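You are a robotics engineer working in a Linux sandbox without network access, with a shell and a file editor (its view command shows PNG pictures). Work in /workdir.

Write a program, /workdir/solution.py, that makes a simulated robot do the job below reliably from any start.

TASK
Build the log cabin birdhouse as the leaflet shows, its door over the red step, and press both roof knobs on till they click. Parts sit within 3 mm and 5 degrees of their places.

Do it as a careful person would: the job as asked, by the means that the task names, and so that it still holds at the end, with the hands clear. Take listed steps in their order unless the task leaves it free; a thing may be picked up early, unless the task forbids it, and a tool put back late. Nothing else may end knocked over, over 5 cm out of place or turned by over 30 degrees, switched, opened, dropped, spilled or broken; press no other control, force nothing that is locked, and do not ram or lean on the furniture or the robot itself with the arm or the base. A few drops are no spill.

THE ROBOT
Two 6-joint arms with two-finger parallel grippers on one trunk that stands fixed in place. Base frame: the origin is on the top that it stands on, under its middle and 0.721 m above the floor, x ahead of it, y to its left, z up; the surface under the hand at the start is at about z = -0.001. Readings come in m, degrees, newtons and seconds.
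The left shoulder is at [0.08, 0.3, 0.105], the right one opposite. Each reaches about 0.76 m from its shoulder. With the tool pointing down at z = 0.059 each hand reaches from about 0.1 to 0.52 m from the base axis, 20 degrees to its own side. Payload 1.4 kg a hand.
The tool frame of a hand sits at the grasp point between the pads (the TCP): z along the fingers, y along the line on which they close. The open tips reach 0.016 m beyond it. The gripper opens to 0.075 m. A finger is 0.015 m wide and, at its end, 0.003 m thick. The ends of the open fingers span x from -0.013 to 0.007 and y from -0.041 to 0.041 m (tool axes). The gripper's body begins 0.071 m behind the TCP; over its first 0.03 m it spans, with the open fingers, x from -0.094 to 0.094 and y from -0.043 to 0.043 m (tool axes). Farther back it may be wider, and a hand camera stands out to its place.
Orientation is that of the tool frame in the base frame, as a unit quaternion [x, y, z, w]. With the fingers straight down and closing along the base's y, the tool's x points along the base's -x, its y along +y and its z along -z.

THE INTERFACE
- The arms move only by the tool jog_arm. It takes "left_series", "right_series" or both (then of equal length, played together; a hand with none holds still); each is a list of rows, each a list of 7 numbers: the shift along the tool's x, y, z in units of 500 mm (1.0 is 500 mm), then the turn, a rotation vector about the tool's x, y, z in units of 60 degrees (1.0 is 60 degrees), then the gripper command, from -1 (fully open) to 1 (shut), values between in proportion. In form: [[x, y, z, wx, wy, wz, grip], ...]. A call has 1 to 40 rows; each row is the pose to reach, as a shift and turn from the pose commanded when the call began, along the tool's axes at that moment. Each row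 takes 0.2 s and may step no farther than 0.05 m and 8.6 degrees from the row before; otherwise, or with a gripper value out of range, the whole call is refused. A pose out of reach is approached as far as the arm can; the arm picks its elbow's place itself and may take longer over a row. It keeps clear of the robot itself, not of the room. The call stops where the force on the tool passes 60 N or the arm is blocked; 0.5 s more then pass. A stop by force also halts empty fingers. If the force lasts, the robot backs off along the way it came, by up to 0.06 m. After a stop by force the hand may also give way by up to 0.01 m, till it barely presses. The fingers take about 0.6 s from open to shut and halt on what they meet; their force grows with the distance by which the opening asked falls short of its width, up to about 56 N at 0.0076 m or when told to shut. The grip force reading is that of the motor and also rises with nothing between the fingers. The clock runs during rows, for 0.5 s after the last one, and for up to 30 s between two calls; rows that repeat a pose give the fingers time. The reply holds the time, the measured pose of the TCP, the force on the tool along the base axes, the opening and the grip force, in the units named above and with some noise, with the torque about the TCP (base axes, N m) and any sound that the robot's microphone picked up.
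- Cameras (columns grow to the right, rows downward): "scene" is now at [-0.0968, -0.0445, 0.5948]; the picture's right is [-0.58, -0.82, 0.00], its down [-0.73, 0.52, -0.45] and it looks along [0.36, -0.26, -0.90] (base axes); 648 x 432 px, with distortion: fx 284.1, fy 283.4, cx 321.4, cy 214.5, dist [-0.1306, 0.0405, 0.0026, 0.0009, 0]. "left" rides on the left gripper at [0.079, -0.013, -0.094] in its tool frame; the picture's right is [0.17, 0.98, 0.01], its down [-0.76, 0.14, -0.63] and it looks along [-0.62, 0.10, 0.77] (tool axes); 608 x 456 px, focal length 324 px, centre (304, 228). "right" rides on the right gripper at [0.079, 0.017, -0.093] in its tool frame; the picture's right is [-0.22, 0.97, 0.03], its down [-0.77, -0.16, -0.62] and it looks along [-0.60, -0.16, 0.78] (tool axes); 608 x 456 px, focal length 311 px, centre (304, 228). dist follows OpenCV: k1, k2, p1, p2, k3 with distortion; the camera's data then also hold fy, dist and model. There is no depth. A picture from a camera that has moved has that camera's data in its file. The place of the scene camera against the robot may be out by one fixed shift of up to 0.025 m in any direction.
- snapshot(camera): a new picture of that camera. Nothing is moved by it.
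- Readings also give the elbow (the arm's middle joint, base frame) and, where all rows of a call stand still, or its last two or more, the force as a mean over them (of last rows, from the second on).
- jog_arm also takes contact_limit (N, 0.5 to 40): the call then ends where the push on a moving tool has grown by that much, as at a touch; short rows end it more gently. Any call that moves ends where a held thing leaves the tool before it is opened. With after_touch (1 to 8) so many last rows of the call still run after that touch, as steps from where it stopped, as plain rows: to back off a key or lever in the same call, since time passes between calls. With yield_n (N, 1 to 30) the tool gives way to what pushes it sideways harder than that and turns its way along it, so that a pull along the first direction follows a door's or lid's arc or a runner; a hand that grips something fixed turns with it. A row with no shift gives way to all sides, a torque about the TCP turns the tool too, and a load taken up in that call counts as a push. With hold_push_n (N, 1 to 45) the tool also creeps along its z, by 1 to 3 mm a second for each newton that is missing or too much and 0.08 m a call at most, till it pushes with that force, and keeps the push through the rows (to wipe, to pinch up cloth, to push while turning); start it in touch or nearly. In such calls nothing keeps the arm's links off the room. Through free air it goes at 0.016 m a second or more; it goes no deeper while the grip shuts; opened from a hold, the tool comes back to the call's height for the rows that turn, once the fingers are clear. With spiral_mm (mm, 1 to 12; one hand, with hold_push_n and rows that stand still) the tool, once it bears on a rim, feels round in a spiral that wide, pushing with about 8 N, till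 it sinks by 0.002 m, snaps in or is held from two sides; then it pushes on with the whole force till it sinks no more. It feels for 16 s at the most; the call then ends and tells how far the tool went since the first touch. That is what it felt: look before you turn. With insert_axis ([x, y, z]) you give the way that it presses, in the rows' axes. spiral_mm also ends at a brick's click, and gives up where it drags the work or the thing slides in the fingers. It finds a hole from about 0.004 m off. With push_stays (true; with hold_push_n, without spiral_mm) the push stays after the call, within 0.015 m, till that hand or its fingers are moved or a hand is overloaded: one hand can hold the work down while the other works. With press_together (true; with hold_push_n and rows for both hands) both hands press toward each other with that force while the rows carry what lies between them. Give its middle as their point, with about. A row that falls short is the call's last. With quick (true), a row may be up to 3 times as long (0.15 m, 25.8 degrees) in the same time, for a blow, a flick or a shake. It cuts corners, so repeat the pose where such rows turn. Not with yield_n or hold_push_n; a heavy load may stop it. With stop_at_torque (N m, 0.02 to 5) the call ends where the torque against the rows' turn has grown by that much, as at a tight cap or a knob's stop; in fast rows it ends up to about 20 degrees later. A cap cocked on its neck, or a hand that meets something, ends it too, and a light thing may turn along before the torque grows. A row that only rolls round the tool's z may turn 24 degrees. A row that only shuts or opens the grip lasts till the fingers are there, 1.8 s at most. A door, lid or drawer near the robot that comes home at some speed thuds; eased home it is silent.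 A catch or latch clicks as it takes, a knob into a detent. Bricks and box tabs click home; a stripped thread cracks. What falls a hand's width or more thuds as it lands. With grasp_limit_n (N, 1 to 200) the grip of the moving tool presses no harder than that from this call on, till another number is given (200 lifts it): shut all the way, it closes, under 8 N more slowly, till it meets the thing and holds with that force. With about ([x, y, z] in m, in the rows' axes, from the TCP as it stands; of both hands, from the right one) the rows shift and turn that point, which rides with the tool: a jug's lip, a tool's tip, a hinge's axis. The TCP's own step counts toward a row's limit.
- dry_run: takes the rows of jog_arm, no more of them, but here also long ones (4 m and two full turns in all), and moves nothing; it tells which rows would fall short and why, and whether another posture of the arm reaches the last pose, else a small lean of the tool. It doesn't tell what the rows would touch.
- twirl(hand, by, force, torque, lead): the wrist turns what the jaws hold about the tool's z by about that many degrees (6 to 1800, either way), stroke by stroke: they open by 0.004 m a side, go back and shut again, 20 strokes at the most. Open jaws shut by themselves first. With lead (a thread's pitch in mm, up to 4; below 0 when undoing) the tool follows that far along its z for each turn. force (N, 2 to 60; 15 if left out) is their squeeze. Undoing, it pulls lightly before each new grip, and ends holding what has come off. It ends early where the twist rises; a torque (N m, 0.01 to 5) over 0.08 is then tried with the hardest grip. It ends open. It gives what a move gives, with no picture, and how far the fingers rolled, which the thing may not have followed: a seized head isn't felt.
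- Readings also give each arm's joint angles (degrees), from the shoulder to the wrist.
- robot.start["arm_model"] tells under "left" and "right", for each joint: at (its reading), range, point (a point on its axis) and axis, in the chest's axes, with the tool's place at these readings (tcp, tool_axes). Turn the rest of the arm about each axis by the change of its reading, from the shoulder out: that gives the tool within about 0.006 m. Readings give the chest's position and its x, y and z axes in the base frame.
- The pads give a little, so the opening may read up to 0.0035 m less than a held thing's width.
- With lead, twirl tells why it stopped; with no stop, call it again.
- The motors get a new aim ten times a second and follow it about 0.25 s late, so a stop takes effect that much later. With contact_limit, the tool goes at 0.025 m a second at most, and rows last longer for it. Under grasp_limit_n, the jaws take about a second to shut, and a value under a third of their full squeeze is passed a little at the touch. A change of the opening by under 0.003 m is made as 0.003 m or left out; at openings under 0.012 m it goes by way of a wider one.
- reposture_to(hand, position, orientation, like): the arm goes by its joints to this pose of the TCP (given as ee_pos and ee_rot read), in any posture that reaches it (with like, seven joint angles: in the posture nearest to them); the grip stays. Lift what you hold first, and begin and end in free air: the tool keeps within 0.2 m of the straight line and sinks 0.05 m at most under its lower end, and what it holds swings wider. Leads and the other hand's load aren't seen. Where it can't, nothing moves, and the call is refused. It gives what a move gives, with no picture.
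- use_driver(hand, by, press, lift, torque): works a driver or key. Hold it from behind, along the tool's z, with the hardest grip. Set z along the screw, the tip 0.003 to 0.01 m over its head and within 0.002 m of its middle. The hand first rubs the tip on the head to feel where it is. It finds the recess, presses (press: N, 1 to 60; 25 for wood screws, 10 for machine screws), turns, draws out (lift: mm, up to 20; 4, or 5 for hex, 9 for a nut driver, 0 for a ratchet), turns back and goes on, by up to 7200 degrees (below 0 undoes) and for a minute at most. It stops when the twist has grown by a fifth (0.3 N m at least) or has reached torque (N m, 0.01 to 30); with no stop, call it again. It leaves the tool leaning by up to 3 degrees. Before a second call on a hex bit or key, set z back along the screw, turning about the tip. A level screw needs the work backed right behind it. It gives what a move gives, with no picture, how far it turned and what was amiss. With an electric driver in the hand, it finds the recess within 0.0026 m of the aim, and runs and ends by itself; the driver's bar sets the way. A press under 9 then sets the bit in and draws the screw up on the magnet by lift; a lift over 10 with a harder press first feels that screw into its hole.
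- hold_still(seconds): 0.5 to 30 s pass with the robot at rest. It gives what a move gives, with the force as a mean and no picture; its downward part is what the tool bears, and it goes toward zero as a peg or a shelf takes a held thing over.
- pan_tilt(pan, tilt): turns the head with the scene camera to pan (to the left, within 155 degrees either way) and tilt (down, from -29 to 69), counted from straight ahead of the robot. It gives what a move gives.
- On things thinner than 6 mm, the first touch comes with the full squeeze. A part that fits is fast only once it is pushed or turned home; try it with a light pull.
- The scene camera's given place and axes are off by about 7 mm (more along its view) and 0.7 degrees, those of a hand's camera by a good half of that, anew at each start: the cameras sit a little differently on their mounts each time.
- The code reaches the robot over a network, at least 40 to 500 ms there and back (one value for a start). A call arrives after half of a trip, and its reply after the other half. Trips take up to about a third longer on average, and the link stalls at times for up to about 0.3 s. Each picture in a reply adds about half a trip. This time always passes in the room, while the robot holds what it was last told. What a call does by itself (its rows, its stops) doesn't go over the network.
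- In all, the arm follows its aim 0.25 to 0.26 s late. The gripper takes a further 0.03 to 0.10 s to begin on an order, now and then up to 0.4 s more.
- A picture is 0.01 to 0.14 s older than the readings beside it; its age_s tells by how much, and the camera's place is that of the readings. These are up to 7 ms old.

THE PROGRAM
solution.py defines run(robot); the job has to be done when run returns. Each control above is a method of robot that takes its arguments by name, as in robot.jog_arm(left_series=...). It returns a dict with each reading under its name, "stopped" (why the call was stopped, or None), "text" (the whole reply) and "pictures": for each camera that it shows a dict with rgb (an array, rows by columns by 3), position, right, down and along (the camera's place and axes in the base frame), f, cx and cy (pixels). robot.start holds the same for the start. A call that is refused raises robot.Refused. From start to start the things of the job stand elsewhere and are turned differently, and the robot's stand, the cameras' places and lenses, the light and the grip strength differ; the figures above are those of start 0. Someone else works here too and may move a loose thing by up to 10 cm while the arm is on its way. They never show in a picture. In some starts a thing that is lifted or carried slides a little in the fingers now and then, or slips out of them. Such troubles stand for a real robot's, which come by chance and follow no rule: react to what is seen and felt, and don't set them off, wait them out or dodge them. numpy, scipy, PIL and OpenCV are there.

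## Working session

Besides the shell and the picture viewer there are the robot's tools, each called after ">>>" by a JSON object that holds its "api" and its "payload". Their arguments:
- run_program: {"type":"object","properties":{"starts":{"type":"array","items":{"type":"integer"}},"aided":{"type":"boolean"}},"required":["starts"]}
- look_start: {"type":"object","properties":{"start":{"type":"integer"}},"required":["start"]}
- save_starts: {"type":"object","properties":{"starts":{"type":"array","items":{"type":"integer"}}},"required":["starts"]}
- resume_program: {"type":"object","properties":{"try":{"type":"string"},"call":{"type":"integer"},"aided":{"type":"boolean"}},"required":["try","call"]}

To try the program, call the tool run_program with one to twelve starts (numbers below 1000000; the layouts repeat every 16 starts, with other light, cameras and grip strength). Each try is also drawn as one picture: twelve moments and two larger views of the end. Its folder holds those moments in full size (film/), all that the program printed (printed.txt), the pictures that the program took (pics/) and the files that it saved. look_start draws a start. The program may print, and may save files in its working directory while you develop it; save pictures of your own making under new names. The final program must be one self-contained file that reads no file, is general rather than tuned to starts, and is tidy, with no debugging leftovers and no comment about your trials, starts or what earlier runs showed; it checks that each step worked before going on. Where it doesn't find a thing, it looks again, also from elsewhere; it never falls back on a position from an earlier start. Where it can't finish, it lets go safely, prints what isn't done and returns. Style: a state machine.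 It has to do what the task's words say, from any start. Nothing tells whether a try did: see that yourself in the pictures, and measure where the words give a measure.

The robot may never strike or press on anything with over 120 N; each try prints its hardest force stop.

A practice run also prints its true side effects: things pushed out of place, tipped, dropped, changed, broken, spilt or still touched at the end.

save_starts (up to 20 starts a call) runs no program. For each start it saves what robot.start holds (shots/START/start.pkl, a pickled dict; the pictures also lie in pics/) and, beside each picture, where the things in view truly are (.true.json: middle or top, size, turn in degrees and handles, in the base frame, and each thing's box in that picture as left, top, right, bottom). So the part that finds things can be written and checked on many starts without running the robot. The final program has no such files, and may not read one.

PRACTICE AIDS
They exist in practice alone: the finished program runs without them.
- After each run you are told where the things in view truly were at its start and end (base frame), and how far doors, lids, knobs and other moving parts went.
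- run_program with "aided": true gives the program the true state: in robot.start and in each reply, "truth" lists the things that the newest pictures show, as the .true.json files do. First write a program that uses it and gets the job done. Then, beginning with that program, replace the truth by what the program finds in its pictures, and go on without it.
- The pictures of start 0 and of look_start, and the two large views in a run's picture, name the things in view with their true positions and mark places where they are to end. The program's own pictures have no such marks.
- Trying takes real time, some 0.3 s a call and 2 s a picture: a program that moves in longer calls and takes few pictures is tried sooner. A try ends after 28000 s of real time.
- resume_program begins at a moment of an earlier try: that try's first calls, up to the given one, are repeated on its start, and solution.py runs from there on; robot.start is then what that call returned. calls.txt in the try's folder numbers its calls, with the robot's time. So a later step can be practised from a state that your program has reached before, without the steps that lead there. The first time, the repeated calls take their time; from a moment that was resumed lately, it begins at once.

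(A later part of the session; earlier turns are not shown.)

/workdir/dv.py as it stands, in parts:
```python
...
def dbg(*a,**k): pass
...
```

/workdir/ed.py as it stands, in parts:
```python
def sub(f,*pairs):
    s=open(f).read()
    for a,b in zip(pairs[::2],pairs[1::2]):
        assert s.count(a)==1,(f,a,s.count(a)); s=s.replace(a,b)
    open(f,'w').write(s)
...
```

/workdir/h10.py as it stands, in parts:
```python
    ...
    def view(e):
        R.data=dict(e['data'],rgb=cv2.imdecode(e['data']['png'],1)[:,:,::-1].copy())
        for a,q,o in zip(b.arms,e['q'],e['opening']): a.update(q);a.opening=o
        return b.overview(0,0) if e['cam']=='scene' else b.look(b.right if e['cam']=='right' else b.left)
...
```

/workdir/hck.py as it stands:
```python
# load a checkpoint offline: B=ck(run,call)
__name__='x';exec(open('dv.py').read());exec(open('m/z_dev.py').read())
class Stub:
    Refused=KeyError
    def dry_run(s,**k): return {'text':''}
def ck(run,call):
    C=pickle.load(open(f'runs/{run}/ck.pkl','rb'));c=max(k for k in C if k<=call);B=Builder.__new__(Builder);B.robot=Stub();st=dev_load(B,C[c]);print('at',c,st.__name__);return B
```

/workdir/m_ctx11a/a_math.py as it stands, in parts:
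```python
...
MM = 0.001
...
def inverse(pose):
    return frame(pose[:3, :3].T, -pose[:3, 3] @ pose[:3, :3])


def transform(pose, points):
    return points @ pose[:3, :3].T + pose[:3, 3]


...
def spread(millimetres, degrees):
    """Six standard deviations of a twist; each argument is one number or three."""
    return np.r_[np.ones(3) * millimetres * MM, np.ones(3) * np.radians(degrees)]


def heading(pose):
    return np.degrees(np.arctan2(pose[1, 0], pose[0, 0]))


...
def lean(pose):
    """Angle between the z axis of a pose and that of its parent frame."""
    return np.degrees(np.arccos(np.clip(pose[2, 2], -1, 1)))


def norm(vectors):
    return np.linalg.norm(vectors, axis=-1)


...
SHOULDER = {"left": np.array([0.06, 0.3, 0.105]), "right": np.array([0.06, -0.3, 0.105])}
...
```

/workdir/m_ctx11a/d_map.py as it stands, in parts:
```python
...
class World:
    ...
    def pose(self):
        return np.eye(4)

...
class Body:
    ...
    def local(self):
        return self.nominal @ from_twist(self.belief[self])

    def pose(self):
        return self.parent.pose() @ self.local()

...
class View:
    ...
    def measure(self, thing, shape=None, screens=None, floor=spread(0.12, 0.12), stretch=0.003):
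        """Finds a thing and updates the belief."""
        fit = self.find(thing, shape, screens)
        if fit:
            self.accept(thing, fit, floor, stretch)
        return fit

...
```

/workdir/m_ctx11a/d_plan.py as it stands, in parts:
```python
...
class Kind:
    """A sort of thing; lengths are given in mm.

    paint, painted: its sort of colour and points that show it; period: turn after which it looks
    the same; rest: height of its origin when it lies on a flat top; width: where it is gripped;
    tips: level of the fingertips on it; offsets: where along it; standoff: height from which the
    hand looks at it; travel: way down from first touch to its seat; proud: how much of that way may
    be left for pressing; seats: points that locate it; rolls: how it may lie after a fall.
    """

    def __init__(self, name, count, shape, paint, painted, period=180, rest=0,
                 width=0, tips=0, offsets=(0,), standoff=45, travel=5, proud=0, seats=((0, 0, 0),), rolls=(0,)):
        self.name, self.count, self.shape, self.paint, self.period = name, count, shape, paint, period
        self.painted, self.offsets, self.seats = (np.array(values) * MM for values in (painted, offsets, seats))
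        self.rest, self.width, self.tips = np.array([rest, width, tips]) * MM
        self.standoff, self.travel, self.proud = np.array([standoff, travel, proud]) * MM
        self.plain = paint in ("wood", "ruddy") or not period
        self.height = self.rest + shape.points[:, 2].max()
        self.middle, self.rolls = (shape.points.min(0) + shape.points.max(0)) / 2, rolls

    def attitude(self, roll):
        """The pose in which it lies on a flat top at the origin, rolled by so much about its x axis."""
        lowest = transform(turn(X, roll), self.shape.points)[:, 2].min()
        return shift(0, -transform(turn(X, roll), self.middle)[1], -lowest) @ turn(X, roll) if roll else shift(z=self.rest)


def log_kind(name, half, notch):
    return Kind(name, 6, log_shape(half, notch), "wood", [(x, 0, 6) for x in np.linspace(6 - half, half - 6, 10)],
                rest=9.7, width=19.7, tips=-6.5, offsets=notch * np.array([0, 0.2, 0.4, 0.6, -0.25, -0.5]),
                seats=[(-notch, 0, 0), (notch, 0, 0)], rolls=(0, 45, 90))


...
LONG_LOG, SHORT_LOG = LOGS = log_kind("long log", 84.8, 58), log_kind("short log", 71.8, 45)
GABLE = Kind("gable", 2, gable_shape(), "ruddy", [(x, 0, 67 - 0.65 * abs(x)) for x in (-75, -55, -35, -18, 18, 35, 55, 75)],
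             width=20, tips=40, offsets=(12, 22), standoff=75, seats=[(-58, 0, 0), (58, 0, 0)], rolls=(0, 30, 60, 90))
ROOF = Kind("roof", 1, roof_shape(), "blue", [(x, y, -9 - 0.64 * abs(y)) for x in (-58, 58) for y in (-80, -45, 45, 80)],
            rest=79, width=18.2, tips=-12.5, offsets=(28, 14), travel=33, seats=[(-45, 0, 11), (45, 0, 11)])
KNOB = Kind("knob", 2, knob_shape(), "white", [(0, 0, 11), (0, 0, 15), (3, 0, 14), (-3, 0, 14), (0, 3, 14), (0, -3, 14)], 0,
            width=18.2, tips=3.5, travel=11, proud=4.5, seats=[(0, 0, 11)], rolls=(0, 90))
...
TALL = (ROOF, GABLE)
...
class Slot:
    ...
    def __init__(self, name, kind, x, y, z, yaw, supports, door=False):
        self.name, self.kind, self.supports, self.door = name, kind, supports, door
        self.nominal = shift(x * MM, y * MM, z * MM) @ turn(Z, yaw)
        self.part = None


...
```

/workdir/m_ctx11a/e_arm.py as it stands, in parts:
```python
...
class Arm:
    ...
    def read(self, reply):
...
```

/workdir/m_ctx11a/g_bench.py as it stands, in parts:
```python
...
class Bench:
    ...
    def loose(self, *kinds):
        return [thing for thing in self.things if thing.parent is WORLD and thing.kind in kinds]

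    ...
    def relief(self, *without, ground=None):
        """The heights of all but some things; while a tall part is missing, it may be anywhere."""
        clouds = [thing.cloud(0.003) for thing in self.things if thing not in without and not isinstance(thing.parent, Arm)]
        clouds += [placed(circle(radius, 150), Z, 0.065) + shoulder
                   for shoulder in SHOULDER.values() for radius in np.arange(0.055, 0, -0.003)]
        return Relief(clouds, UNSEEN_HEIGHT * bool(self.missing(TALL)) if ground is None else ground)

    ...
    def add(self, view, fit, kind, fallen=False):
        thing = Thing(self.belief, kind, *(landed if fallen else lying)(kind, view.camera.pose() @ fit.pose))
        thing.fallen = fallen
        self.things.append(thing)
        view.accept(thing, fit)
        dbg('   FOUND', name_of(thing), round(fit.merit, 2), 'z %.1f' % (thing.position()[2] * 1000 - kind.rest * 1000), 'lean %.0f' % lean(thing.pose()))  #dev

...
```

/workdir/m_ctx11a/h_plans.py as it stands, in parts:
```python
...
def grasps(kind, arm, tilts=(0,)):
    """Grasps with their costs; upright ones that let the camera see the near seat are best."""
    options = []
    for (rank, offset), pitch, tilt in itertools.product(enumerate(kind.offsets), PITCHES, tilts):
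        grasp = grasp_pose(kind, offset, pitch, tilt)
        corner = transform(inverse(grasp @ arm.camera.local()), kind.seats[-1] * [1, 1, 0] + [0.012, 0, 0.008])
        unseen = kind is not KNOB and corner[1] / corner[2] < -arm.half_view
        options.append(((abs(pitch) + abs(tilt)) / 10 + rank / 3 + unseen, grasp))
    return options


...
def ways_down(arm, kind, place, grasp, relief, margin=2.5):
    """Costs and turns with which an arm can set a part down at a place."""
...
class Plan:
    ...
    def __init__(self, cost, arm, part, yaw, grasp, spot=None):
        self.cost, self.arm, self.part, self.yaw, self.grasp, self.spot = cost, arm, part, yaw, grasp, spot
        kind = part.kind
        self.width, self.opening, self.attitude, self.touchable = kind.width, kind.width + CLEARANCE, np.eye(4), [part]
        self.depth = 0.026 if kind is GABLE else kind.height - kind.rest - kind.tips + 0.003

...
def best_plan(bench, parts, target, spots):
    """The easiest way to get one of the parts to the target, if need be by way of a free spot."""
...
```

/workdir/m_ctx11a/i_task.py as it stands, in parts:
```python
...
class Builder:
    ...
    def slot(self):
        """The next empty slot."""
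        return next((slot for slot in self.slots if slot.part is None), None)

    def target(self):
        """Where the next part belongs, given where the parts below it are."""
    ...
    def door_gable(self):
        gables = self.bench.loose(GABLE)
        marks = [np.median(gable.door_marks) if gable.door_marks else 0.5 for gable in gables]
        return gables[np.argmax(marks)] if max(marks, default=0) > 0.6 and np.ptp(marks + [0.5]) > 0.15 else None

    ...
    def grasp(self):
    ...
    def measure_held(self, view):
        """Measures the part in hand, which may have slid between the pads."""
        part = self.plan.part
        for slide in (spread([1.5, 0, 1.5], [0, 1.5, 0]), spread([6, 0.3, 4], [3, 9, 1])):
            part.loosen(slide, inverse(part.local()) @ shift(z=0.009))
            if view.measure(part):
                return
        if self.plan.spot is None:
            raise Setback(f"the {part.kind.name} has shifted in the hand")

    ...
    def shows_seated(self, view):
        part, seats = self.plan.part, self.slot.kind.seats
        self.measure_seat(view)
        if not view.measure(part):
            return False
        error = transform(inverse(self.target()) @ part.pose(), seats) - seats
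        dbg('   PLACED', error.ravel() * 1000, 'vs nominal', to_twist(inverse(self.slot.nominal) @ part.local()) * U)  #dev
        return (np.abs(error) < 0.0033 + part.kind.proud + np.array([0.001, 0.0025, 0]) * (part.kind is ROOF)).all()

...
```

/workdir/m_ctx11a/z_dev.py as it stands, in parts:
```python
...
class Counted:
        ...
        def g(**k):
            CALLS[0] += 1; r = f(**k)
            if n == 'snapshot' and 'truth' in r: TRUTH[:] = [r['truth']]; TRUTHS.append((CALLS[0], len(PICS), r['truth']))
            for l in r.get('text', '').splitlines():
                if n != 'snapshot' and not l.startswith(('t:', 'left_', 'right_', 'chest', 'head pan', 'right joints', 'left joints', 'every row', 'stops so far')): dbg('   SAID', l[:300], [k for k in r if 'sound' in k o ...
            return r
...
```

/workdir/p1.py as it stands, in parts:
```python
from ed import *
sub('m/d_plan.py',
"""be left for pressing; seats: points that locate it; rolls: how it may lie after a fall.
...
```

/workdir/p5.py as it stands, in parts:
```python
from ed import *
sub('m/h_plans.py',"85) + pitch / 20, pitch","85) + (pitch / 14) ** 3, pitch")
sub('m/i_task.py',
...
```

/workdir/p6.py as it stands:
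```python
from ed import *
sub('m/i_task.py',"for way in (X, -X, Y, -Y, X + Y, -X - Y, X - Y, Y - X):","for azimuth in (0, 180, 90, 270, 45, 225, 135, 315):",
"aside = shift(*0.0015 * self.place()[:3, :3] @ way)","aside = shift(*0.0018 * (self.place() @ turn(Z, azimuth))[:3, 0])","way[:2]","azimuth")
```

```bash
cd /workdir && cat > e1.py <<'EOF'
from ed import *
sub('m/d_plan.py',
'''    be left for pressing; seats: points that locate it; rolls: how it may lie after a fall.
''','''    be left for pressing; seats: points that locate it; landmark: point that the camera should see
    while it is held; rolls: how it may lie after a fall.
''',
'''    def __init__(self, name, count, shape, paint, painted, period=180, rest=0,
                 width=0, tips=0, offsets=(0,), standoff=45, travel=5, proud=0, seats=((0, 0, 0),), rolls=(0,)):''',
'''    def __init__(self, name, count, shape, paint, painted, period=180, rest=0, width=0, tips=0, offsets=(0,),
                 standoff=45, travel=5, proud=0, seats=((0, 0, 0),), landmark=(0, 0, 0), rolls=(0,)):''',
'''        self.painted, self.offsets, self.seats = (np.array(values) * MM for values in (painted, offsets, seats))
''','''        self.painted, self.offsets = np.array(painted) * MM, np.array(offsets) * MM
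        self.seats, self.landmark = np.array(seats) * MM, np.array(landmark) * MM
''',
'''seats=[(-notch, 0, 0), (notch, 0, 0)], rolls''','''seats=[(-notch, 0, 0), (notch, 0, 0)], landmark=(notch + 12, 0, 8), rolls''',
'''             width=20, tips=40, offsets=(12, 22), standoff=75, seats=[(-58, 0, 0), (58, 0, 0)], rolls=(0, 30, 60, 90))''',
'''             width=20, tips=33, offsets=(22, 30, 37, 12), standoff=82, seats=[(-58, 0, 0), (58, 0, 0)],
             landmark=(89, 0, 14), rolls=(0, 30, 60, 90))''',
'''travel=33, seats=[(-45, 0, 11), (45, 0, 11)])''','''travel=33, seats=[(-45, 0, 11), (45, 0, 11)],
            landmark=(57, 0, 8))''')
sub('m/h_plans.py',
'''upright ones that let the camera see the near seat are best''','''upright ones that let the camera see the landmark are best''',
'''        corner = transform(inverse(grasp @ arm.camera.local()), kind.seats[-1] * [1, 1, 0] + [0.012, 0, 0.008])
        unseen = kind is not KNOB and corner[1] / corner[2] < -arm.half_view
''','''        _, down, along = transform(inverse(grasp @ arm.camera.local()), kind.landmark)
        beyond = -down / along - arm.half_view
        unseen = 1 + 10 * beyond if beyond > 0 else 0
''',
'''0.026 if kind is GABLE''','''0.033 if kind is GABLE''')
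sub('m/i_task.py','''spread([1.5, 0, 1.5], [0, 1.5, 0])''','''spread([0.7, 0, 1.5], [0, 1.5, 0])''',
'''        if not view.measure(part):
            return False
        error''','''        fit = view.measure(part)
        if not fit or (part.kind in TALL and lean(inverse(self.target()) @ view.camera.pose() @ fit.pose) > 4.5):
            return False
        error''')
EOF
python e1.py && cat build.py && python build.py && ls dv.py && grep -n "== choose.*gable" runs/033_*/dbg.txt | head -20
```

```text
import glob,sys,re,pickle,base64
final='final' in sys.argv
src=''
for f in sorted(glob.glob('/workdir/m/[a-y]_*.py')): src+=open(f).read()
if final: src=''.join(l for l in src.splitlines(True) if not l.rstrip().endswith('#dev'))
else:
    src+=open('/workdir/m/z_dev.py').read()
    for a in sys.argv[1:]:
        if '=' in a: src+=a+'\n'
        if '@' in a:   # runs/NNN_startK@call
            d,c=a.split('@');ck=pickle.load(open(f'/workdir/runs/{d}/ck.pkl','rb'));c=max(k for k in ck if k<=int(c));print('resume at call',c)
            pickle.dump((c,ck[c]),open('/workdir/resume.pkl','wb'))
            src+="import base64\nRESUME=(%d,base64.b64decode(%r))\n"%(c,base64.b64encode(ck[c]))
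open('/workdir/solution.py','w').write(src);compile(src,'solution.py','exec');print(len(src.splitlines()),'lines',len(src)//1000,'kB')
2654 lines 133 kB
dv.py
runs/033_start135/dbg.txt:805:== choose door gable t=635 call 485
runs/033_start135/dbg.txt:865:== choose plain gable t=678 call 523
runs/033_start136/dbg.txt:788:== choose door gable t=620 call 452
runs/033_start136/dbg.txt:799:== choose door gable t=628 call 459
runs/033_start136/dbg.txt:872:== choose plain gable t=675 call 500
runs/033_start139/dbg.txt:896:== choose door gable t=780 call 526
runs/033_start139/dbg.txt:950:== choose plain gable t=822 call 557
runs/033_start141/dbg.txt:855:== choose door gable t=643 call 522
runs/033_start141/dbg.txt:909:== choose plain gable t=678 call 554
runs/033_start143/dbg.txt:788:== choose door gable t=704 call 450
runs/033_start143/dbg.txt:843:== choose plain gable t=749 call 482
runs/033_start146/dbg.txt:822:== choose door gable t=650 call 489
runs/033_start146/dbg.txt:878:== choose plain gable t=692 call 523
```

```bash
cd /workdir && cat > e2.py <<'EOF'
from ed import *
sub('m/h_plans.py','''        beyond = -down / along - arm.half_view
        unseen = 1 + 10 * beyond if beyond > 0 else 0
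        options.append(((abs(pitch) + abs(tilt)) / 10 + rank / 3 + unseen, grasp))''','''        unseen = (down / along < -arm.half_view) * (2 if kind is GABLE else 1)
        options.append(((abs(pitch) + abs(tilt)) / 10 + rank / 3 + unseen, grasp))''')
EOF
python e2.py && python build.py && cat dv.py | head -5 | cut -c1-200; cat > t91.py <<'EOF'
exec(open('hck.py').read())
import glob,re,sys,io,contextlib
for d in sorted(sum((glob.glob('runs/'+g) for g in sys.argv[1:]),[])):
    seen=set()
    for l in open(d+'/dbg.txt'):
        m=re.match(r'== choose (\w+) gable .* call (\d+)',l)
        if not m or m[1] in seen: continue
        seen.add(m[1])
        try:
            with contextlib.redirect_stdout(io.StringIO()): B=ck(d[5:],int(m[2]))
        except Exception as e: print(d,'ERR',repr(e)[:60]);break
        if B.slot.kind is not GABLE: print(d,'slot',B.slot.name);continue
        parts=[B.door_gable()] if B.slot.door else B.bench.loose(GABLE)
        if not parts or parts[0] is None: continue
        out=[]
        for tips,offs,lm in ((40,(12,22),(70,0,8)),(33,(22,30,37,12),(89,0,14))):
            GABLE.tips=tips*MM;GABLE.offsets=np.array(offs)*MM;GABLE.landmark=np.array(lm)*MM
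            p=best_plan(B.bench,parts,B.target(),B.spots)
            if p is None: out.append('none');continue
            _,dn,al=transform(inverse(p.grasp@p.arm.camera.local()),np.array([84.9,0,13.7])*MM)
            out.append('%s c%.1f x%.0f p%.0f %s in%.0f'%(p.arm.side[0],p.cost,p.grasp[0,3]*1000,np.degrees(np.arcsin(p.grasp[0,2])),'spot' if p.spot is not None else '',(dn/al+p.arm.half_view)*340+13))
        print(d[5:],m[1][0],' | '.join(out))
EOF
export OMP_NUM_THREADS=1 OPENBLAS_NUM_THREADS=1; (python t91.py '028_*' > v/a.txt &  python t91.py '033_*' '025_start12[0-2]' '025_start10[45]' > v/b.txt; wait); cat v/a.txt v/b.txt
```

```text
2653 lines 133 kB
# dev helpers
import pickle,glob,time,json,os,sys
from mont import *
for f in sorted(glob.glob('/workdir/m/[a-y]_*.py')): exec(compile(open(f).read(),f,'exec'))
np.set_printoptions(precision=2,suppress=True,linewidth=170)
028_start123 d r c1.7 x14 p0  in31 | r c2.2 x33 p-4  in87
028_start123 p r c0.5 x14 p0  in31 | r c0.5 x24 p0  in66
028_start124 d r c0.6 x24 p0  in-18 | r c1.0 x39 p0  in40
028_start124 p r c0.5 x24 p0  in-17 | r c0.8 x39 p0  in40
028_start125 d r c0.2 x14 p0  in11 | r c0.2 x24 p0  in46
028_start125 p r c0.2 x14 p0  in11 | r c0.2 x24 p0  in47
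028_start126 p r c1.6 x23 p7  in-24 | r c2.6 x24 p0  in-29
028_start127 p r c0.8 x24 p0  in-26 | r c1.3 x39 p0  in28
028_start128 d r c0.5 x14 p0  in42 | r c0.5 x24 p0  in77
028_start128 p r c0.4 x14 p0  in42 | r c0.4 x24 p0  in77
028_start129 p r c0.2 x14 p0  in30 | r c0.4 x24 p0  in66
028_start130 d r c0.6 x14 p0  in-1 | r c0.6 x24 p0  in40
028_start130 p r c0.5 x14 p0  in-0 | r c0.5 x24 p0  in40
028_start131 d r c2.5 x14 p0  in-97 | r c2.5 x24 p0  in-51
028_start131 p r c2.2 x22 p14  in-24 | r c2.5 x24 p0  in-51
028_start132 d r c0.5 x24 p0  in-25 | r c0.9 x39 p0  in29
028_start132 p r c0.4 x24 p0  in-25 | r c0.8 x39 p0  in29
028_start133 d r c0.4 x14 p0  in-30 | r c0.8 x32 p0  in38
028_start133 p r c0.3 x14 p0  in-30 | r c0.7 x32 p0  in38
028_start134 d r c0.5 x14 p0  in-30 | r c0.8 x32 p0  in36
028_start134 p r c0.5 x14 p0  in-30 | r c0.9 x32 p0  in36
025_start105 d r c0.8 x24 p0  in-18 | r c1.2 x39 p0  in33
025_start105 p r c1.0 x24 p0  in-18 | r c1.3 x39 p0  in33
025_start120 p r c0.8 x24 p0  in-4 | r c1.2 x31 p4  in27
025_start122 p r c0.3 x14 p0  in50 | r c0.3 x24 p0  in85
033_start135 d r c0.3 x14 p0  in-1 | r c0.3 x24 p0  in35
033_start135 p r c0.1 x14 p0  in-1 | r c0.1 x24 p0  in35
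033_start136 p r c0.8 x13 p4  in-32 | r c1.2 x31 p4  in27
033_start139 d r c1.7 x14 p0  in28 | r c2.2 x33 p-4  in85
033_start139 p r c0.5 x14 p0  in27 | r c0.6 x24 p0  in63
033_start141 d r c0.2 x14 p0  in-15 | r c0.5 x32 p0  in52
033_start141 p r c0.2 x14 p0  in-15 | r c0.6 x32 p0  in51
033_start143 d r c0.5 x14 p0  in2 | r c0.5 x24 p0  in37
033_start143 p r c0.4 x14 p0  in3 | r c0.6 x24 p0  in37
033_start146 d r c0.9 x24 p0  in-24 | r c1.3 x39 p0  in28
033_start146 p r c0.9 x24 p0  in-24 | r c1.2 x39 p0  in28
```

```bash
cd /workdir && cat > e2.py <<'EOF'
from ed import *
sub('m/h_plans.py','''        unseen = (down / along < -arm.half_view) * (2 if kind is GABLE else 1)
''','''        unseen = np.clip(25 * (-down / along - arm.half_view), 0, 2.5 if kind is GABLE else 1)
''','0.033 if kind is GABLE','0.036 if kind is GABLE')
sub('m/d_plan.py','tips=33, offsets=(22, 30, 37, 12), standoff=82','tips=30, offsets=(22, 32, 42, 12), standoff=85')
EOF
python e2.py && python build.py && sed -i 's/((40,(12,22),(70,0,8)),(33,(22,30,37,12),(89,0,14)))/((30,(22,32,42,12),(89,0,14)),)/' t91.py
export OMP_NUM_THREADS=1 OPENBLAS_NUM_THREADS=1; (python t91.py '028_*' > v/a.txt &  python t91.py '033_*' '025_start12[0-2]' '025_start10[45]' > v/b.txt; wait); cat v/a.txt v/b.txt | cut -c10- | paste - - -
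```

```text
2653 lines 133 kB
123 d r c2.9 x45 p-7  in122	123 p r c0.5 x24 p0  in68	124 d r c0.8 x34 p0  in25
124 p r c0.6 x34 p0  in26	125 d r c0.2 x24 p0  in48	125 p r c0.2 x24 p0  in49
126 p r c1.3 x44 p0  in35	127 p r c1.4 x44 p0  in46	128 d r c0.5 x24 p0  in78
128 p r c0.4 x24 p0  in78	129 p r c0.4 x24 p0  in68	130 d r c0.6 x24 p0  in42
130 p r c0.5 x24 p0  in42	131 d r c1.2 x44 p0  in26	131 p r c1.2 x44 p0  in26
132 d r c0.9 x44 p0  in47	132 p r c0.8 x44 p0  in47	133 d r c0.8 x34 p0  in47
133 p r c0.7 x34 p0  in47	134 d r c0.8 x34 p0  in45	134 p r c0.9 x34 p0  in45
105 d r c1.2 x44 p0  in50	105 p r c1.3 x44 p0  in50	120 p r c1.0 x34 p0  in33
122 p r c0.3 x24 p0  in87	135 d r c0.3 x24 p0  in37	135 p r c0.1 x24 p0  in37
136 p r c0.9 x34 p0  in32	139 d r c3.0 x45 p-7  in121	139 p r c0.6 x24 p0  in65
141 d r c0.2 x24 p0  in27	141 p r c0.3 x24 p0  in27	143 d r c0.5 x24 p0  in39
143 p r c0.6 x24 p0  in39	146 d r c1.3 x44 p0  in45	146 p r c1.2 x44 p0  in45
```

```bash
cd /workdir && grep -n -B12 -A8 "SETBACK" runs/033_start139/dbg.txt | grep -v "settle\|SAID" | cut -c1-210 | head -90
```

```text
807-     fit 84 short log@407,0 n=227 sc=0.84 m=0.69 [ 1.5  0.3 -1.2 -0.1  0.  -0.2] sd [1.2 1.3 1.1 0.5 0.5 0.4]
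808-     rivals [('short log', 84, 69), ('long log', 78, 42)]
809-     fit 84 gable@288,-3 n=129 sc=0.84 m=0.66 [ 0.5 -0.4  1.4 -0.1 -0.1  0.1] sd [0.7 0.7 0.8 0.3 0.3 0.3]
810-   moved [-1.2 -0.8 -0.9]
811-== grasp short log 6 t=679 call 474
816-   at pick [-0.2 -0.2  1.4  0.1  0.  -0.1]
817-   width 0.0192
818-== carry short log 6 t=691 call 483
819:!! SETBACK the short log can't be set down as it is held
820-== recover short log 6 t=691 call 483
821-== carry short log 6 t=692 call 484
822:!! SETBACK the short log can't be set down as it is held
823-== recover short log 6 t=692 call 484
824-== put_back short log 6 t=694 call 485
825-== carry short log 6 t=694 call 485
826-     fit 85 short log@401,-593 n=154 sc=0.84 m=0.71 [-0.6 -0.2 -1.2 -0.5 -1.8  0.1] sd [1.9 0.4 2.1 1.5 1.8 0.5]
827-== set_down short log 6 t=701 call 488
830-== find_fallen short log 6 t=710 call 493
```

```bash
cd /workdir && sed -n 790,900p runs/033_start139/dbg.txt | grep "^==\|plan\|pick\|SEEN" | cut -c1-200; cat > t92.py <<'EOF'
exec(open('hck.py').read())
B=ck('033_start139',473);b=B.bench;arm=b.right;rel=b.relief();T=B.target()
print(T[:3,3],heading(T),norm(T[:2,3]-SHOULDER['right'][:2]))
for margin in (2.5,1.2,1,0.3):
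    print(margin,[(round(g[0,3]*1000),round(np.degrees(np.arcsin(g[0,2]))),round(c+min(w)[0],1),min(w)[1]) for c,g in grasps(SHORT_LOG,arm) for w in [ways_down(arm,SHORT_LOG,T,g,rel,margin)] if w])
EOF
python t92.py
```

```text
== grasp short log 6 t=646 call 452
   at pick [ 0.3  0.3  0.4  0.1  0.1 -0.2]
== carry short log 6 t=656 call 460
== set_down short log 6 t=659 call 463
== choose short log 6 t=667 call 468
   plan right short log@407,0 2.22 0 [29.   0.   9.3] 0 Plan tool 0 att 0 False
== approach short log 6 t=667 call 468
== grasp short log 6 t=679 call 474
   at pick [-0.2 -0.2  1.4  0.1  0.  -0.1]
== carry short log 6 t=691 call 483
== recover short log 6 t=691 call 483
== carry short log 6 t=692 call 484
== recover short log 6 t=692 call 484
== put_back short log 6 t=694 call 485
== carry short log 6 t=694 call 485
== set_down short log 6 t=701 call 488
== find_fallen short log 6 t=710 call 493
== choose short log 6 t=714 call 497
   plan right short log@420,-593 0.95 180 [11.5  0.   9.6] 4 Plan tool 3 att 0 False
== approach short log 6 t=714 call 497
== grasp short log 6 t=748 call 501
   at pick [-1.  -0.   0.6  0.2 -0.1 -0.1]
== carry short log 6 t=758 call 509
== seat short log 6 t=762 call 512
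   SEEN [-0.6 -0.1 -0.5 -0.6 -0.4 -0.7]
== release short log 6 t=772 call 519
== check short log 6 t=778 call 523
== choose door gable t=780 call 526
   plan right gable@245,-5 1.73 180 [14.   0.  55.8] 0 Plan tool 0 att 0 False
== approach door gable t=780 call 526
at 468 choose
[ 0.4 -0.2  0.1] -175.7002656288781 0.32241308823354675
2.5 [(2, 0, np.float64(0.1), 0), (1, 4, np.float64(0.4), 0), (3, -4, np.float64(0.4), 0), (1, 7, np.float64(0.8), 0), (3, -7, np.float64(0.8), 0), (4, -14, np.float64(1.5), 0), (5, -21, np.float64(2.2), 0), (6, -28, np.float64(2.9), 0), (11, 0, np.float64(0.4), 0), (10, 4, np.float64(0.7), 0), (12, -4, np.float64(0.7), 0), (10, 7, np.float64(1.1), 0), (12, -7, np.float64(1.1), 0), (13, -14, np.float64(1.8), 0), (14, -21, np.float64(2.5), 0), (15, -28, np.float64(3.2), 0), (20, 0, np.float64(0.7), 0), (19, 4, np.float64(1.1), 0), (21, -4, np.float64(1.1), 0), (19, 7, np.float64(1.4), 0), (21, -7, np.float64(1.4), 0), (22, -14, np.float64(2.1), 0), (23, -21, np.float64(2.8), 0), (24, -28, np.float64(3.5), 0), (29, 0, np.float64(1.1), 0), (28, 4, np.float64(1.4), 0), (30, -4, np.float64(1.4), 0), (28, 7, np.float64(1.8), 0), (30, -7, np.float64(1.8), 0), (31, -14, np.float64(2.5), 0), (32, -21, np.float64(3.2), 0), (33, -28, np.float64(3.9), 0), (-9, 0, np.float64(1.4), 0), (-10, 4, np.float64(1.7), 0), (-9, -4, np.float64(1.7), 0), (-8, -7, np.float64(2.1), 0), (-7, -14, np.float64(2.8), 0), (-6, -21, np.float64(3.5), 0), (-5, -28, np.float64(4.2), 0), (-20, 0, np.float64(1.7), 0), (-21, 4, np.float64(2.2), 0), (-20, -4, np.float64(2.1), 0), (-19, -7, np.float64(2.4), 0), (-18, -14, np.float64(3.1), 0), (-17, -21, np.float64(3.8), 0), (-17, -28, np.float64(4.5), 0)]
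1.2 [(2, 0, np.float64(0.1), 0), (1, 4, np.float64(0.4), 0), (3, -4, np.float64(0.4), 0), (1, 7, np.float64(0.8), 0), (3, -7, np.float64(0.8), 0), (4, -14, np.float64(1.5), 0), (5, -21, np.float64(2.2), 0), (6, -28, np.float64(2.9), 0), (11, 0, np.float64(0.4), 0), (10, 4, np.float64(0.7), 0), (12, -4, np.float64(0.7), 0), (10, 7, np.float64(1.1), 0), (12, -7, np.float64(1.1), 0), (13, -14, np.float64(1.8), 0), (14, -21, np.float64(2.5), 0), (15, -28, np.float64(3.2), 0), (20, 0, np.float64(0.7), 0), (19, 4, np.float64(1.1), 0), (21, -4, np.float64(1.1), 0), (19, 7, np.float64(1.4), 0), (21, -7, np.float64(1.4), 0), (22, -14, np.float64(2.1), 0), (23, -21, np.float64(2.8), 0), (24, -28, np.float64(3.5), 0), (29, 0, np.float64(1.1), 0), (28, 4, np.float64(1.4), 0), (30, -4, np.float64(1.4), 0), (28, 7, np.float64(1.8), 0), (30, -7, np.float64(1.8), 0), (31, -14, np.float64(2.5), 0), (32, -21, np.float64(3.2), 0), (33, -28, np.float64(3.9), 0), (-9, 0, np.float64(1.4), 0), (-10, 4, np.float64(1.7), 0), (-9, -4, np.float64(1.7), 0), (-10, 7, np.float64(2.1), 0), (-8, -7, np.float64(2.1), 0), (-7, -14, np.float64(2.8), 0), (-6, -21, np.float64(3.5), 0), (-5, -28, np.float64(4.2), 0), (-20, 0, np.float64(1.7), 0), (-21, 4, np.float64(2.2), 0), (-20, -4, np.float64(2.1), 0), (-19, -7, np.float64(2.4), 0), (-18, -14, np.float64(3.1), 0), (-17, -21, np.float64(3.8), 0), (-17, -28, np.float64(4.5), 0)]
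1 [(2, 0, np.float64(0.1), 0), (1, 4, np.float64(0.4), 0), (3, -4, np.float64(0.4), 0), (1, 7, np.float64(0.8), 0), (3, -7, np.float64(0.8), 0), (4, -14, np.float64(1.5), 0), (5, -21, np.float64(2.2), 0), (6, -28, np.float64(2.9), 0), (11, 0, np.float64(0.4), 0), (10, 4, np.float64(0.7), 0), (12, -4, np.float64(0.7), 0), (10, 7, np.float64(1.1), 0), (12, -7, np.float64(1.1), 0), (13, -14, np.float64(1.8), 0), (14, -21, np.float64(2.5), 0), (15, -28, np.float64(3.2), 0), (20, 0, np.float64(0.7), 0), (19, 4, np.float64(1.1), 0), (21, -4, np.float64(1.1), 0), (19, 7, np.float64(1.4), 0), (21, -7, np.float64(1.4), 0), (22, -14, np.float64(2.1), 0), (23, -21, np.float64(2.8), 0), (24, -28, np.float64(3.5), 0), (29, 0, np.float64(1.1), 0), (28, 4, np.float64(1.4), 0), (30, -4, np.float64(1.4), 0), (28, 7, np.float64(1.8), 0), (30, -7, np.float64(1.8), 0), (31, -14, np.float64(2.5), 0), (32, -21, np.float64(3.2), 0), (33, -28, np.float64(3.9), 0), (-9, 0, np.float64(1.4), 0), (-10, 4, np.float64(1.7), 0), (-9, -4, np.float64(1.7), 0), (-10, 7, np.float64(2.1), 0), (-8, -7, np.float64(2.1), 0), (-7, -14, np.float64(2.8), 0), (-6, -21, np.float64(3.5), 0), (-5, -28, np.float64(4.2), 0), (-20, 0, np.float64(1.7), 0), (-21, 4, np.float64(2.2), 0), (-20, -4, np.float64(2.1), 0), (-19, -7, np.float64(2.4), 0), (-18, -14, np.float64(3.1), 0), (-17, -21, np.float64(3.8), 0), (-17, -28, np.float64(4.5), 0)]
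0.3 [(2, 0, np.float64(0.1), 0), (1, 4, np.float64(0.4), 0), (3, -4, np.float64(0.4), 0), (1, 7, np.float64(0.8), 0), (3, -7, np.float64(0.8), 0), (4, -14, np.float64(1.5), 0), (5, -21, np.float64(2.2), 0), (6, -28, np.float64(2.9), 0), (11, 0, np.float64(0.4), 0), (10, 4, np.float64(0.7), 0), (12, -4, np.float64(0.7), 0), (10, 7, np.float64(1.1), 0), (12, -7, np.float64(1.1), 0), (13, -14, np.float64(1.8), 0), (14, -21, np.float64(2.5), 0), (15, -28, np.float64(3.2), 0), (20, 0, np.float64(0.7), 0), (19, 4, np.float64(1.1), 0), (21, -4, np.float64(1.1), 0), (19, 7, np.float64(1.4), 0), (21, -7, np.float64(1.4), 0), (22, -14, np.float64(2.1), 0), (23, -21, np.float64(2.8), 0), (24, -28, np.float64(3.5), 0), (29, 0, np.float64(1.1), 0), (28, 4, np.float64(1.4), 0), (30, -4, np.float64(1.4), 0), (28, 7, np.float64(1.8), 0), (30, -7, np.float64(1.8), 0), (31, -14, np.float64(2.5), 0), (32, -21, np.float64(3.2), 0), (33, -28, np.float64(3.9), 0), (-9, 0, np.float64(1.4), 0), (-10, 4, np.float64(1.7), 0), (-9, -4, np.float64(1.7), 0), (-10, 7, np.float64(2.1), 0), (-8, -7, np.float64(2.1), 0), (-7, -14, np.float64(2.8), 0), (-6, -21, np.float64(3.5), 0), (-5, -28, np.float64(4.2), 0), (-20, 0, np.float64(1.7), 0), (-21, 4, np.float64(2.2), 0), (-20, -4, np.float64(2.1), 0), (-22, 7, np.float64(2.6), 0), (-19, -7, np.float64(2.4), 0), (-18, -14, np.float64(3.1), 0), (-17, -21, np.float64(3.8), 0), (-17, -28, np.float64(4.5), 0)]
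```

```bash
cd /workdir && python - <<'EOF'
from ed import *
sub('m/d_plan.py','offsets=notch * np.array([0, 0.2, 0.4, 0.6, -0.25, -0.5])','offsets=(0, 0.2 * notch, 0.4 * notch, notch - 22, -0.25 * notch, -0.5 * notch)')
EOF
grep -n "knob" runs/033_start136/dbg.txt | grep -v "settle\|SAID\|pushed\|eased" | cut -c1-150 | head -70; cat m/f_find.py
```

```text
13:     sightings knob [(66, 176, 147), (56, -85, -73), (38, -586, -338)]
18:     sightings knob [(64, 179, 147), (56, -81, -72), (34, 407, -30)]
28:     sightings knob []
37:     sightings knob [(32, 490, -601)]
43:     sightings knob []
47:     sightings knob []
56:     sightings knob []
64:     sightings knob []
73:     sightings knob [(31, 426, -387), (31, 448, -483)]
82:     sightings knob []
90:     sightings knob [(65, 180, 143), (31, 216, 183), (38, 229, 144)]
91:   FOUND knob@180,143 0.65 z 4.3 lean 0
105:     sightings knob []
115:     sightings knob []
123:     sightings knob [(40, 544, 354)]
132:     sightings knob [(36, 547, 313), (41, 544, 330), (38, 553, 250)]
138:     fit 20 knob@187,142 n=69 sc=0.75 m=0.63 [-0.5 -1.6  2.3  0.2  0.5 -0.7] sd [0.8 3.2 2.8 0.5 0.5 7.7]
139:     sightings knob [(36, 370, 322), (40, 479, 221), (31, 373, 274)]
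460:     fit 53 knob@187,139 n=70 sc=0.83 m=0.77 [-0.3 -0.6  0.7  0.2  0.1  2.4] sd [0.4 0.8 1.1 0.5 0.5 6.9]
792:     fit 83 knob@186,139 n=69 sc=0.77 m=0.69 [-0.3  0.   0.4  0.1  0.1  0.1] sd [0.5 0.4 0.8 0.5 0.5 6.2]
793:     sightings knob [(33, 398, 89)]
797:     fit 84 knob@186,139 n=69 sc=0.79 m=0.77 [-0.3  0.2 -0.   0.1  0.2 -0.8] sd [0.4 0.3 0.6 0.5 0.5 5.6]
798:     sightings knob [(39, 389, 114), (32, 383, 206), (44, 387, 174)]
876:     fit 92 knob@186,139 n=70 sc=0.81 m=0.73 [ 0.1 -0.1 -0.2 -0.   0.  -0.1] sd [0.5 0.4 0.8 0.5 0.5 5.2]
968:== choose knob 1 t=758 call 562
969:   plan right knob@186,139 0.72 255 [ 3.1  0.  19.8] 7 Plan tool 7 att 0 False
970:== approach knob 1 t=758 call 562
971:     fit 102 knob@186,139 n=69 sc=0.82 m=0.74 [0.1 0.4 1.  0.1 0.1 0.9] sd [0.8 0.8 0.8 0.5 0.5 5.1]
973:== grasp knob 1 t=764 call 566
979:== carry knob 1 t=773 call 574
980:     fit 103 knob@267,-240 n=30 sc=0.83 m=0.69 [-0.9  0.1  0.7  0.1 -0.1  0. ] sd [1.9 0.4 2.  1.5 1.8 0.5]
984:== seat knob 1 t=777 call 577
986:     fit 104 knob@286,-233 n=30 sc=0.84 m=0.71 [-0.   0.   0.   0.1  0.2  0. ] sd [1.7 0.3 1.8 1.  2.  0.5]
996:     fit 105 knob@287,-232 n=30 sc=0.84 m=0.64 [ 0.1 -0.   0.1  0.1  0.1  0. ] sd [0.9 0.3 1.1 1.  1.6 0.5]
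1001:== release knob 1 t=787 call 585
1004:== check knob 1 t=792 call 588
1008:     fit 106 knob@287,-232 n=67 sc=0.82 m=0.75 [-0.7 -0.1  1.9  0.1 -0.2  0. ] sd [1.8 1.7 2.1 3.  1.5 1.1]
1010:     fit 106 knob@288,-233 n=66 sc=0.81 m=0.73 [-0.1  0.5  0.7  0.1 -0.   0. ] sd [1.  1.  0.7 1.  0.3 0.6]
1013:== choose knob 2 t=793 call 591
1014:== press knob 2 t=793 call 591
1017:     fit 107 knob@288,-233 n=42 sc=0.86 m=0.69 [-0.1  0.5  0.5 -0.   0.   0. ] sd [0.7 0.8 0.8 0.9 0.3 0.6]
1027:== choose knob 2 t=814 call 606
1028:== search knob 2 t=814 call 606
1031:     sightings knob [(57, -77, -74), (33, 372, 220), (31, 429, -380)]
1035:     sightings knob [(52, -77, -73), (38, -478, -491)]
1038:     sightings knob [(30, 402, 55)]
1039:     sightings knob []
1040:     sightings knob [(31, 429, -383)]
1041:     sightings knob [(31, 432, -384)]
1042:     sightings knob []
1043:     sightings knob []
1044:     sightings knob []
1045:     sightings knob []
1046:     sightings knob []
1047:     sightings knob []
1048:     sightings knob []
1051:     sightings knob []
1052:     sightings knob []
1053:     sightings knob []
1055:     sightings knob [(75, -71, -77)]
1056:     sightings knob [(73, -73, -76)]
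1058:     sightings knob []
1059:     sightings knob []
1060:     sightings knob []
1061:     sightings knob [(34, 536, 335)]
1062:     sightings knob []
1063:     sightings knob []
1064:     sightings knob [(38, 523, 279), (39, 527, 261)]
1065:     sightings knob [(36, 384, 190)]
1066:     sightings knob []


# ------------------------------------------------------------------------ finding loose things

TILE = 0.16


class Template:
    """What a thing looks like at a pose (camera frame); it scores copies of itself moved a little."""

    def __init__(self, picture, kind, pose):
        self.picture, self.kind = picture, kind
        outline = Outline(picture, kind.shape, pose, whole=True)
        points, normals = transform(pose, outline.points), outline.normals
        few = np.linspace(0, len(outline) - 1, 48).astype(int)
        self.edges, self.normals = points[few].astype(np.float32), normals[few]
        self.inside = transform(pose, kind.painted).astype(np.float32)
        if kind.plain:
            depth, back = pose[2, 3], inverse(pose)
            aside = np.c_[normals, np.zeros(len(normals))] * max(0.0035, 2.2 * depth / picture.focal)
            around = np.vstack([points + aside, points - aside])
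            free = ~kind.shape.hides(transform(back, 2 * around), back[:3, 3])
            x, y = np.vstack([outline.points - kind.middle] * 2)[free][:, picture.level_axes(pose)].T
            sectors = np.round(np.arctan2(y / np.abs(y).max(), x / np.abs(x).max()) / np.pi * 3.999).astype(int) % 8
            groups = [around[free][sectors == sector] for sector in np.unique(sectors)]
            self.around = np.array([group[np.linspace(0, len(group) - 1, 5).astype(int)] for group in groups], np.float32)

    def edge_scores(self, moves, slack):
        return self.picture.edge_score(self.picture.project(self.edges + moves[:, None]), self.normals, slack).mean(1)

    def contrasts(self, moves):
        """From 0 to 1: how well the thing is of one colour that differs from all sides of it."""
        picture = self.picture
        inside, around = (picture.project(points + moves[:, None]) for points in (self.inside, self.around.reshape(-1, 3)))
        shown = picture.contains(inside) + 1e-6
        shown /= shown.sum(1, keepdims=True)
        tones = sample(picture.tones, inside)
        colour = (tones * shown[..., None]).sum(1, keepdims=True)
        uneven = (norm(tones - colour) ** 2 * shown).sum(1, keepdims=True)
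        apart = norm(sample(picture.tones, around) - colour) ** 2
        sides = np.where(picture.contains(around), apart / (apart + 0.08 ** 2 + 4 * uneven), 0.4)
        sides = sides.reshape(len(moves), -1, 5).mean(2)
        return (sides.mean(1) + sides.min(1)) / 2


def stands_out(picture, fit, kind):
    """A knob has few edges, so its colour has to bear a fit out."""
    return kind is not KNOB or (Template(picture, kind, fit.pose).contrasts(np.zeros((1, 3)))[0] > 0.7 and
                                picture.painted(picture.project(transform(fit.pose, kind.painted)), kind.paint).mean() > 0.6)


def propose(view, kind, attitude, reach, most):
    """World poses, best first, at which a thing that lies in that attitude would match the picture."""
    picture, back, centre = view.picture, inverse(view.camera.pose()), view.camera.position()
    radius = norm(transform(attitude, kind.shape.points)[:, :2]).max()
    step = np.clip(radius / 17, 0.002, 0.008)
    steps = np.arange(-TILE / 2, TILE / 2, step)
    offsets = np.array([(x, y, 0) for x in steps for y in steps], np.float32)
    moves = offsets @ back[:3, :3].T.astype(np.float32)
    period = 360 if lean(attitude) else kind.period
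    yaws = np.arange(0, period, np.degrees(0.9 * step / radius)) if period else [0]
    tiles = np.arange(-np.ceil(reach / TILE), np.ceil(reach / TILE) + 1) * TILE
    found = []
    for x, y in itertools.product(centre[0] + tiles, centre[1] + tiles):
        middle = np.array([x, y, attitude[2, 3]])
        places = middle + offsets
        shown = np.flatnonzero(picture.contains(picture.project(transform(back, places))) & in_reach(places, kind)
                               & (norm(places[:, :2] - centre[:2]) < reach))
        slack = max(1, round(0.55 * step * picture.focal / norm(middle - centre)))
        for yaw in yaws if len(shown) else ():
            pose = back @ shift(x, y) @ turn(Z, yaw) @ attitude
            spots = transform(pose, kind.painted).astype(np.float32)
            paint = picture.painted(picture.project(spots + moves[shown, None]), kind.paint).mean(1)
            likely, paint = shown[paint > 0.6], paint[paint > 0.6]
            if len(likely) == 0:
                continue
            origin = moves[likely[norm(moves[likely] - moves[likely].mean(0)).argmin()]]
            template = Template(picture, kind, shift(*origin) @ pose)
            scores = template.edge_scores(moves[likely] - origin, slack) + 0.2 * (paint - 1)
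            best = np.argsort(-scores)[:120]
            likely, scores = likely[best], scores[best]
            if kind.plain:
                scores = (scores + template.contrasts(moves[likely] - origin)) / 2
            found += [(scores[i], *places[likely[i], :2], yaw) for i in np.argsort(-scores)[:12] if scores[i] > 0.4]
    proposals = []
    for _, x, y, yaw in sorted(found, reverse=True)[:1500]:
        pose = shift(x, y) @ turn(Z, yaw)
        if len(proposals) < most and not any(alike(pose, other, kind, period) for other in proposals):
            proposals.append(pose)
    return [pose @ attitude for pose in proposals]


def in_reach(places, kind):
    """Which places are worth searching: those that the arms can get at or run into."""
    right, left = (norm(places[..., :2] - SHOULDER[side][:2]) for side in ("right", "left"))
    return right < 0.33 if kind is LEAFLET else (right < 0.66) | (left < 0.5)


def alike(a, b, kind, period):
    """Whether two poses of a thing are so near that only one can be true."""
    along, across = np.abs((inverse(a) @ b)[:2, 3])
    turned = (heading(a) - heading(b) + period / 2) % period - period / 2 if period else 0
    return across < 0.012 and along < max(0.012, 0.4 * kind.shape.points[:, 0].max()) and abs(turned) < 12
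```

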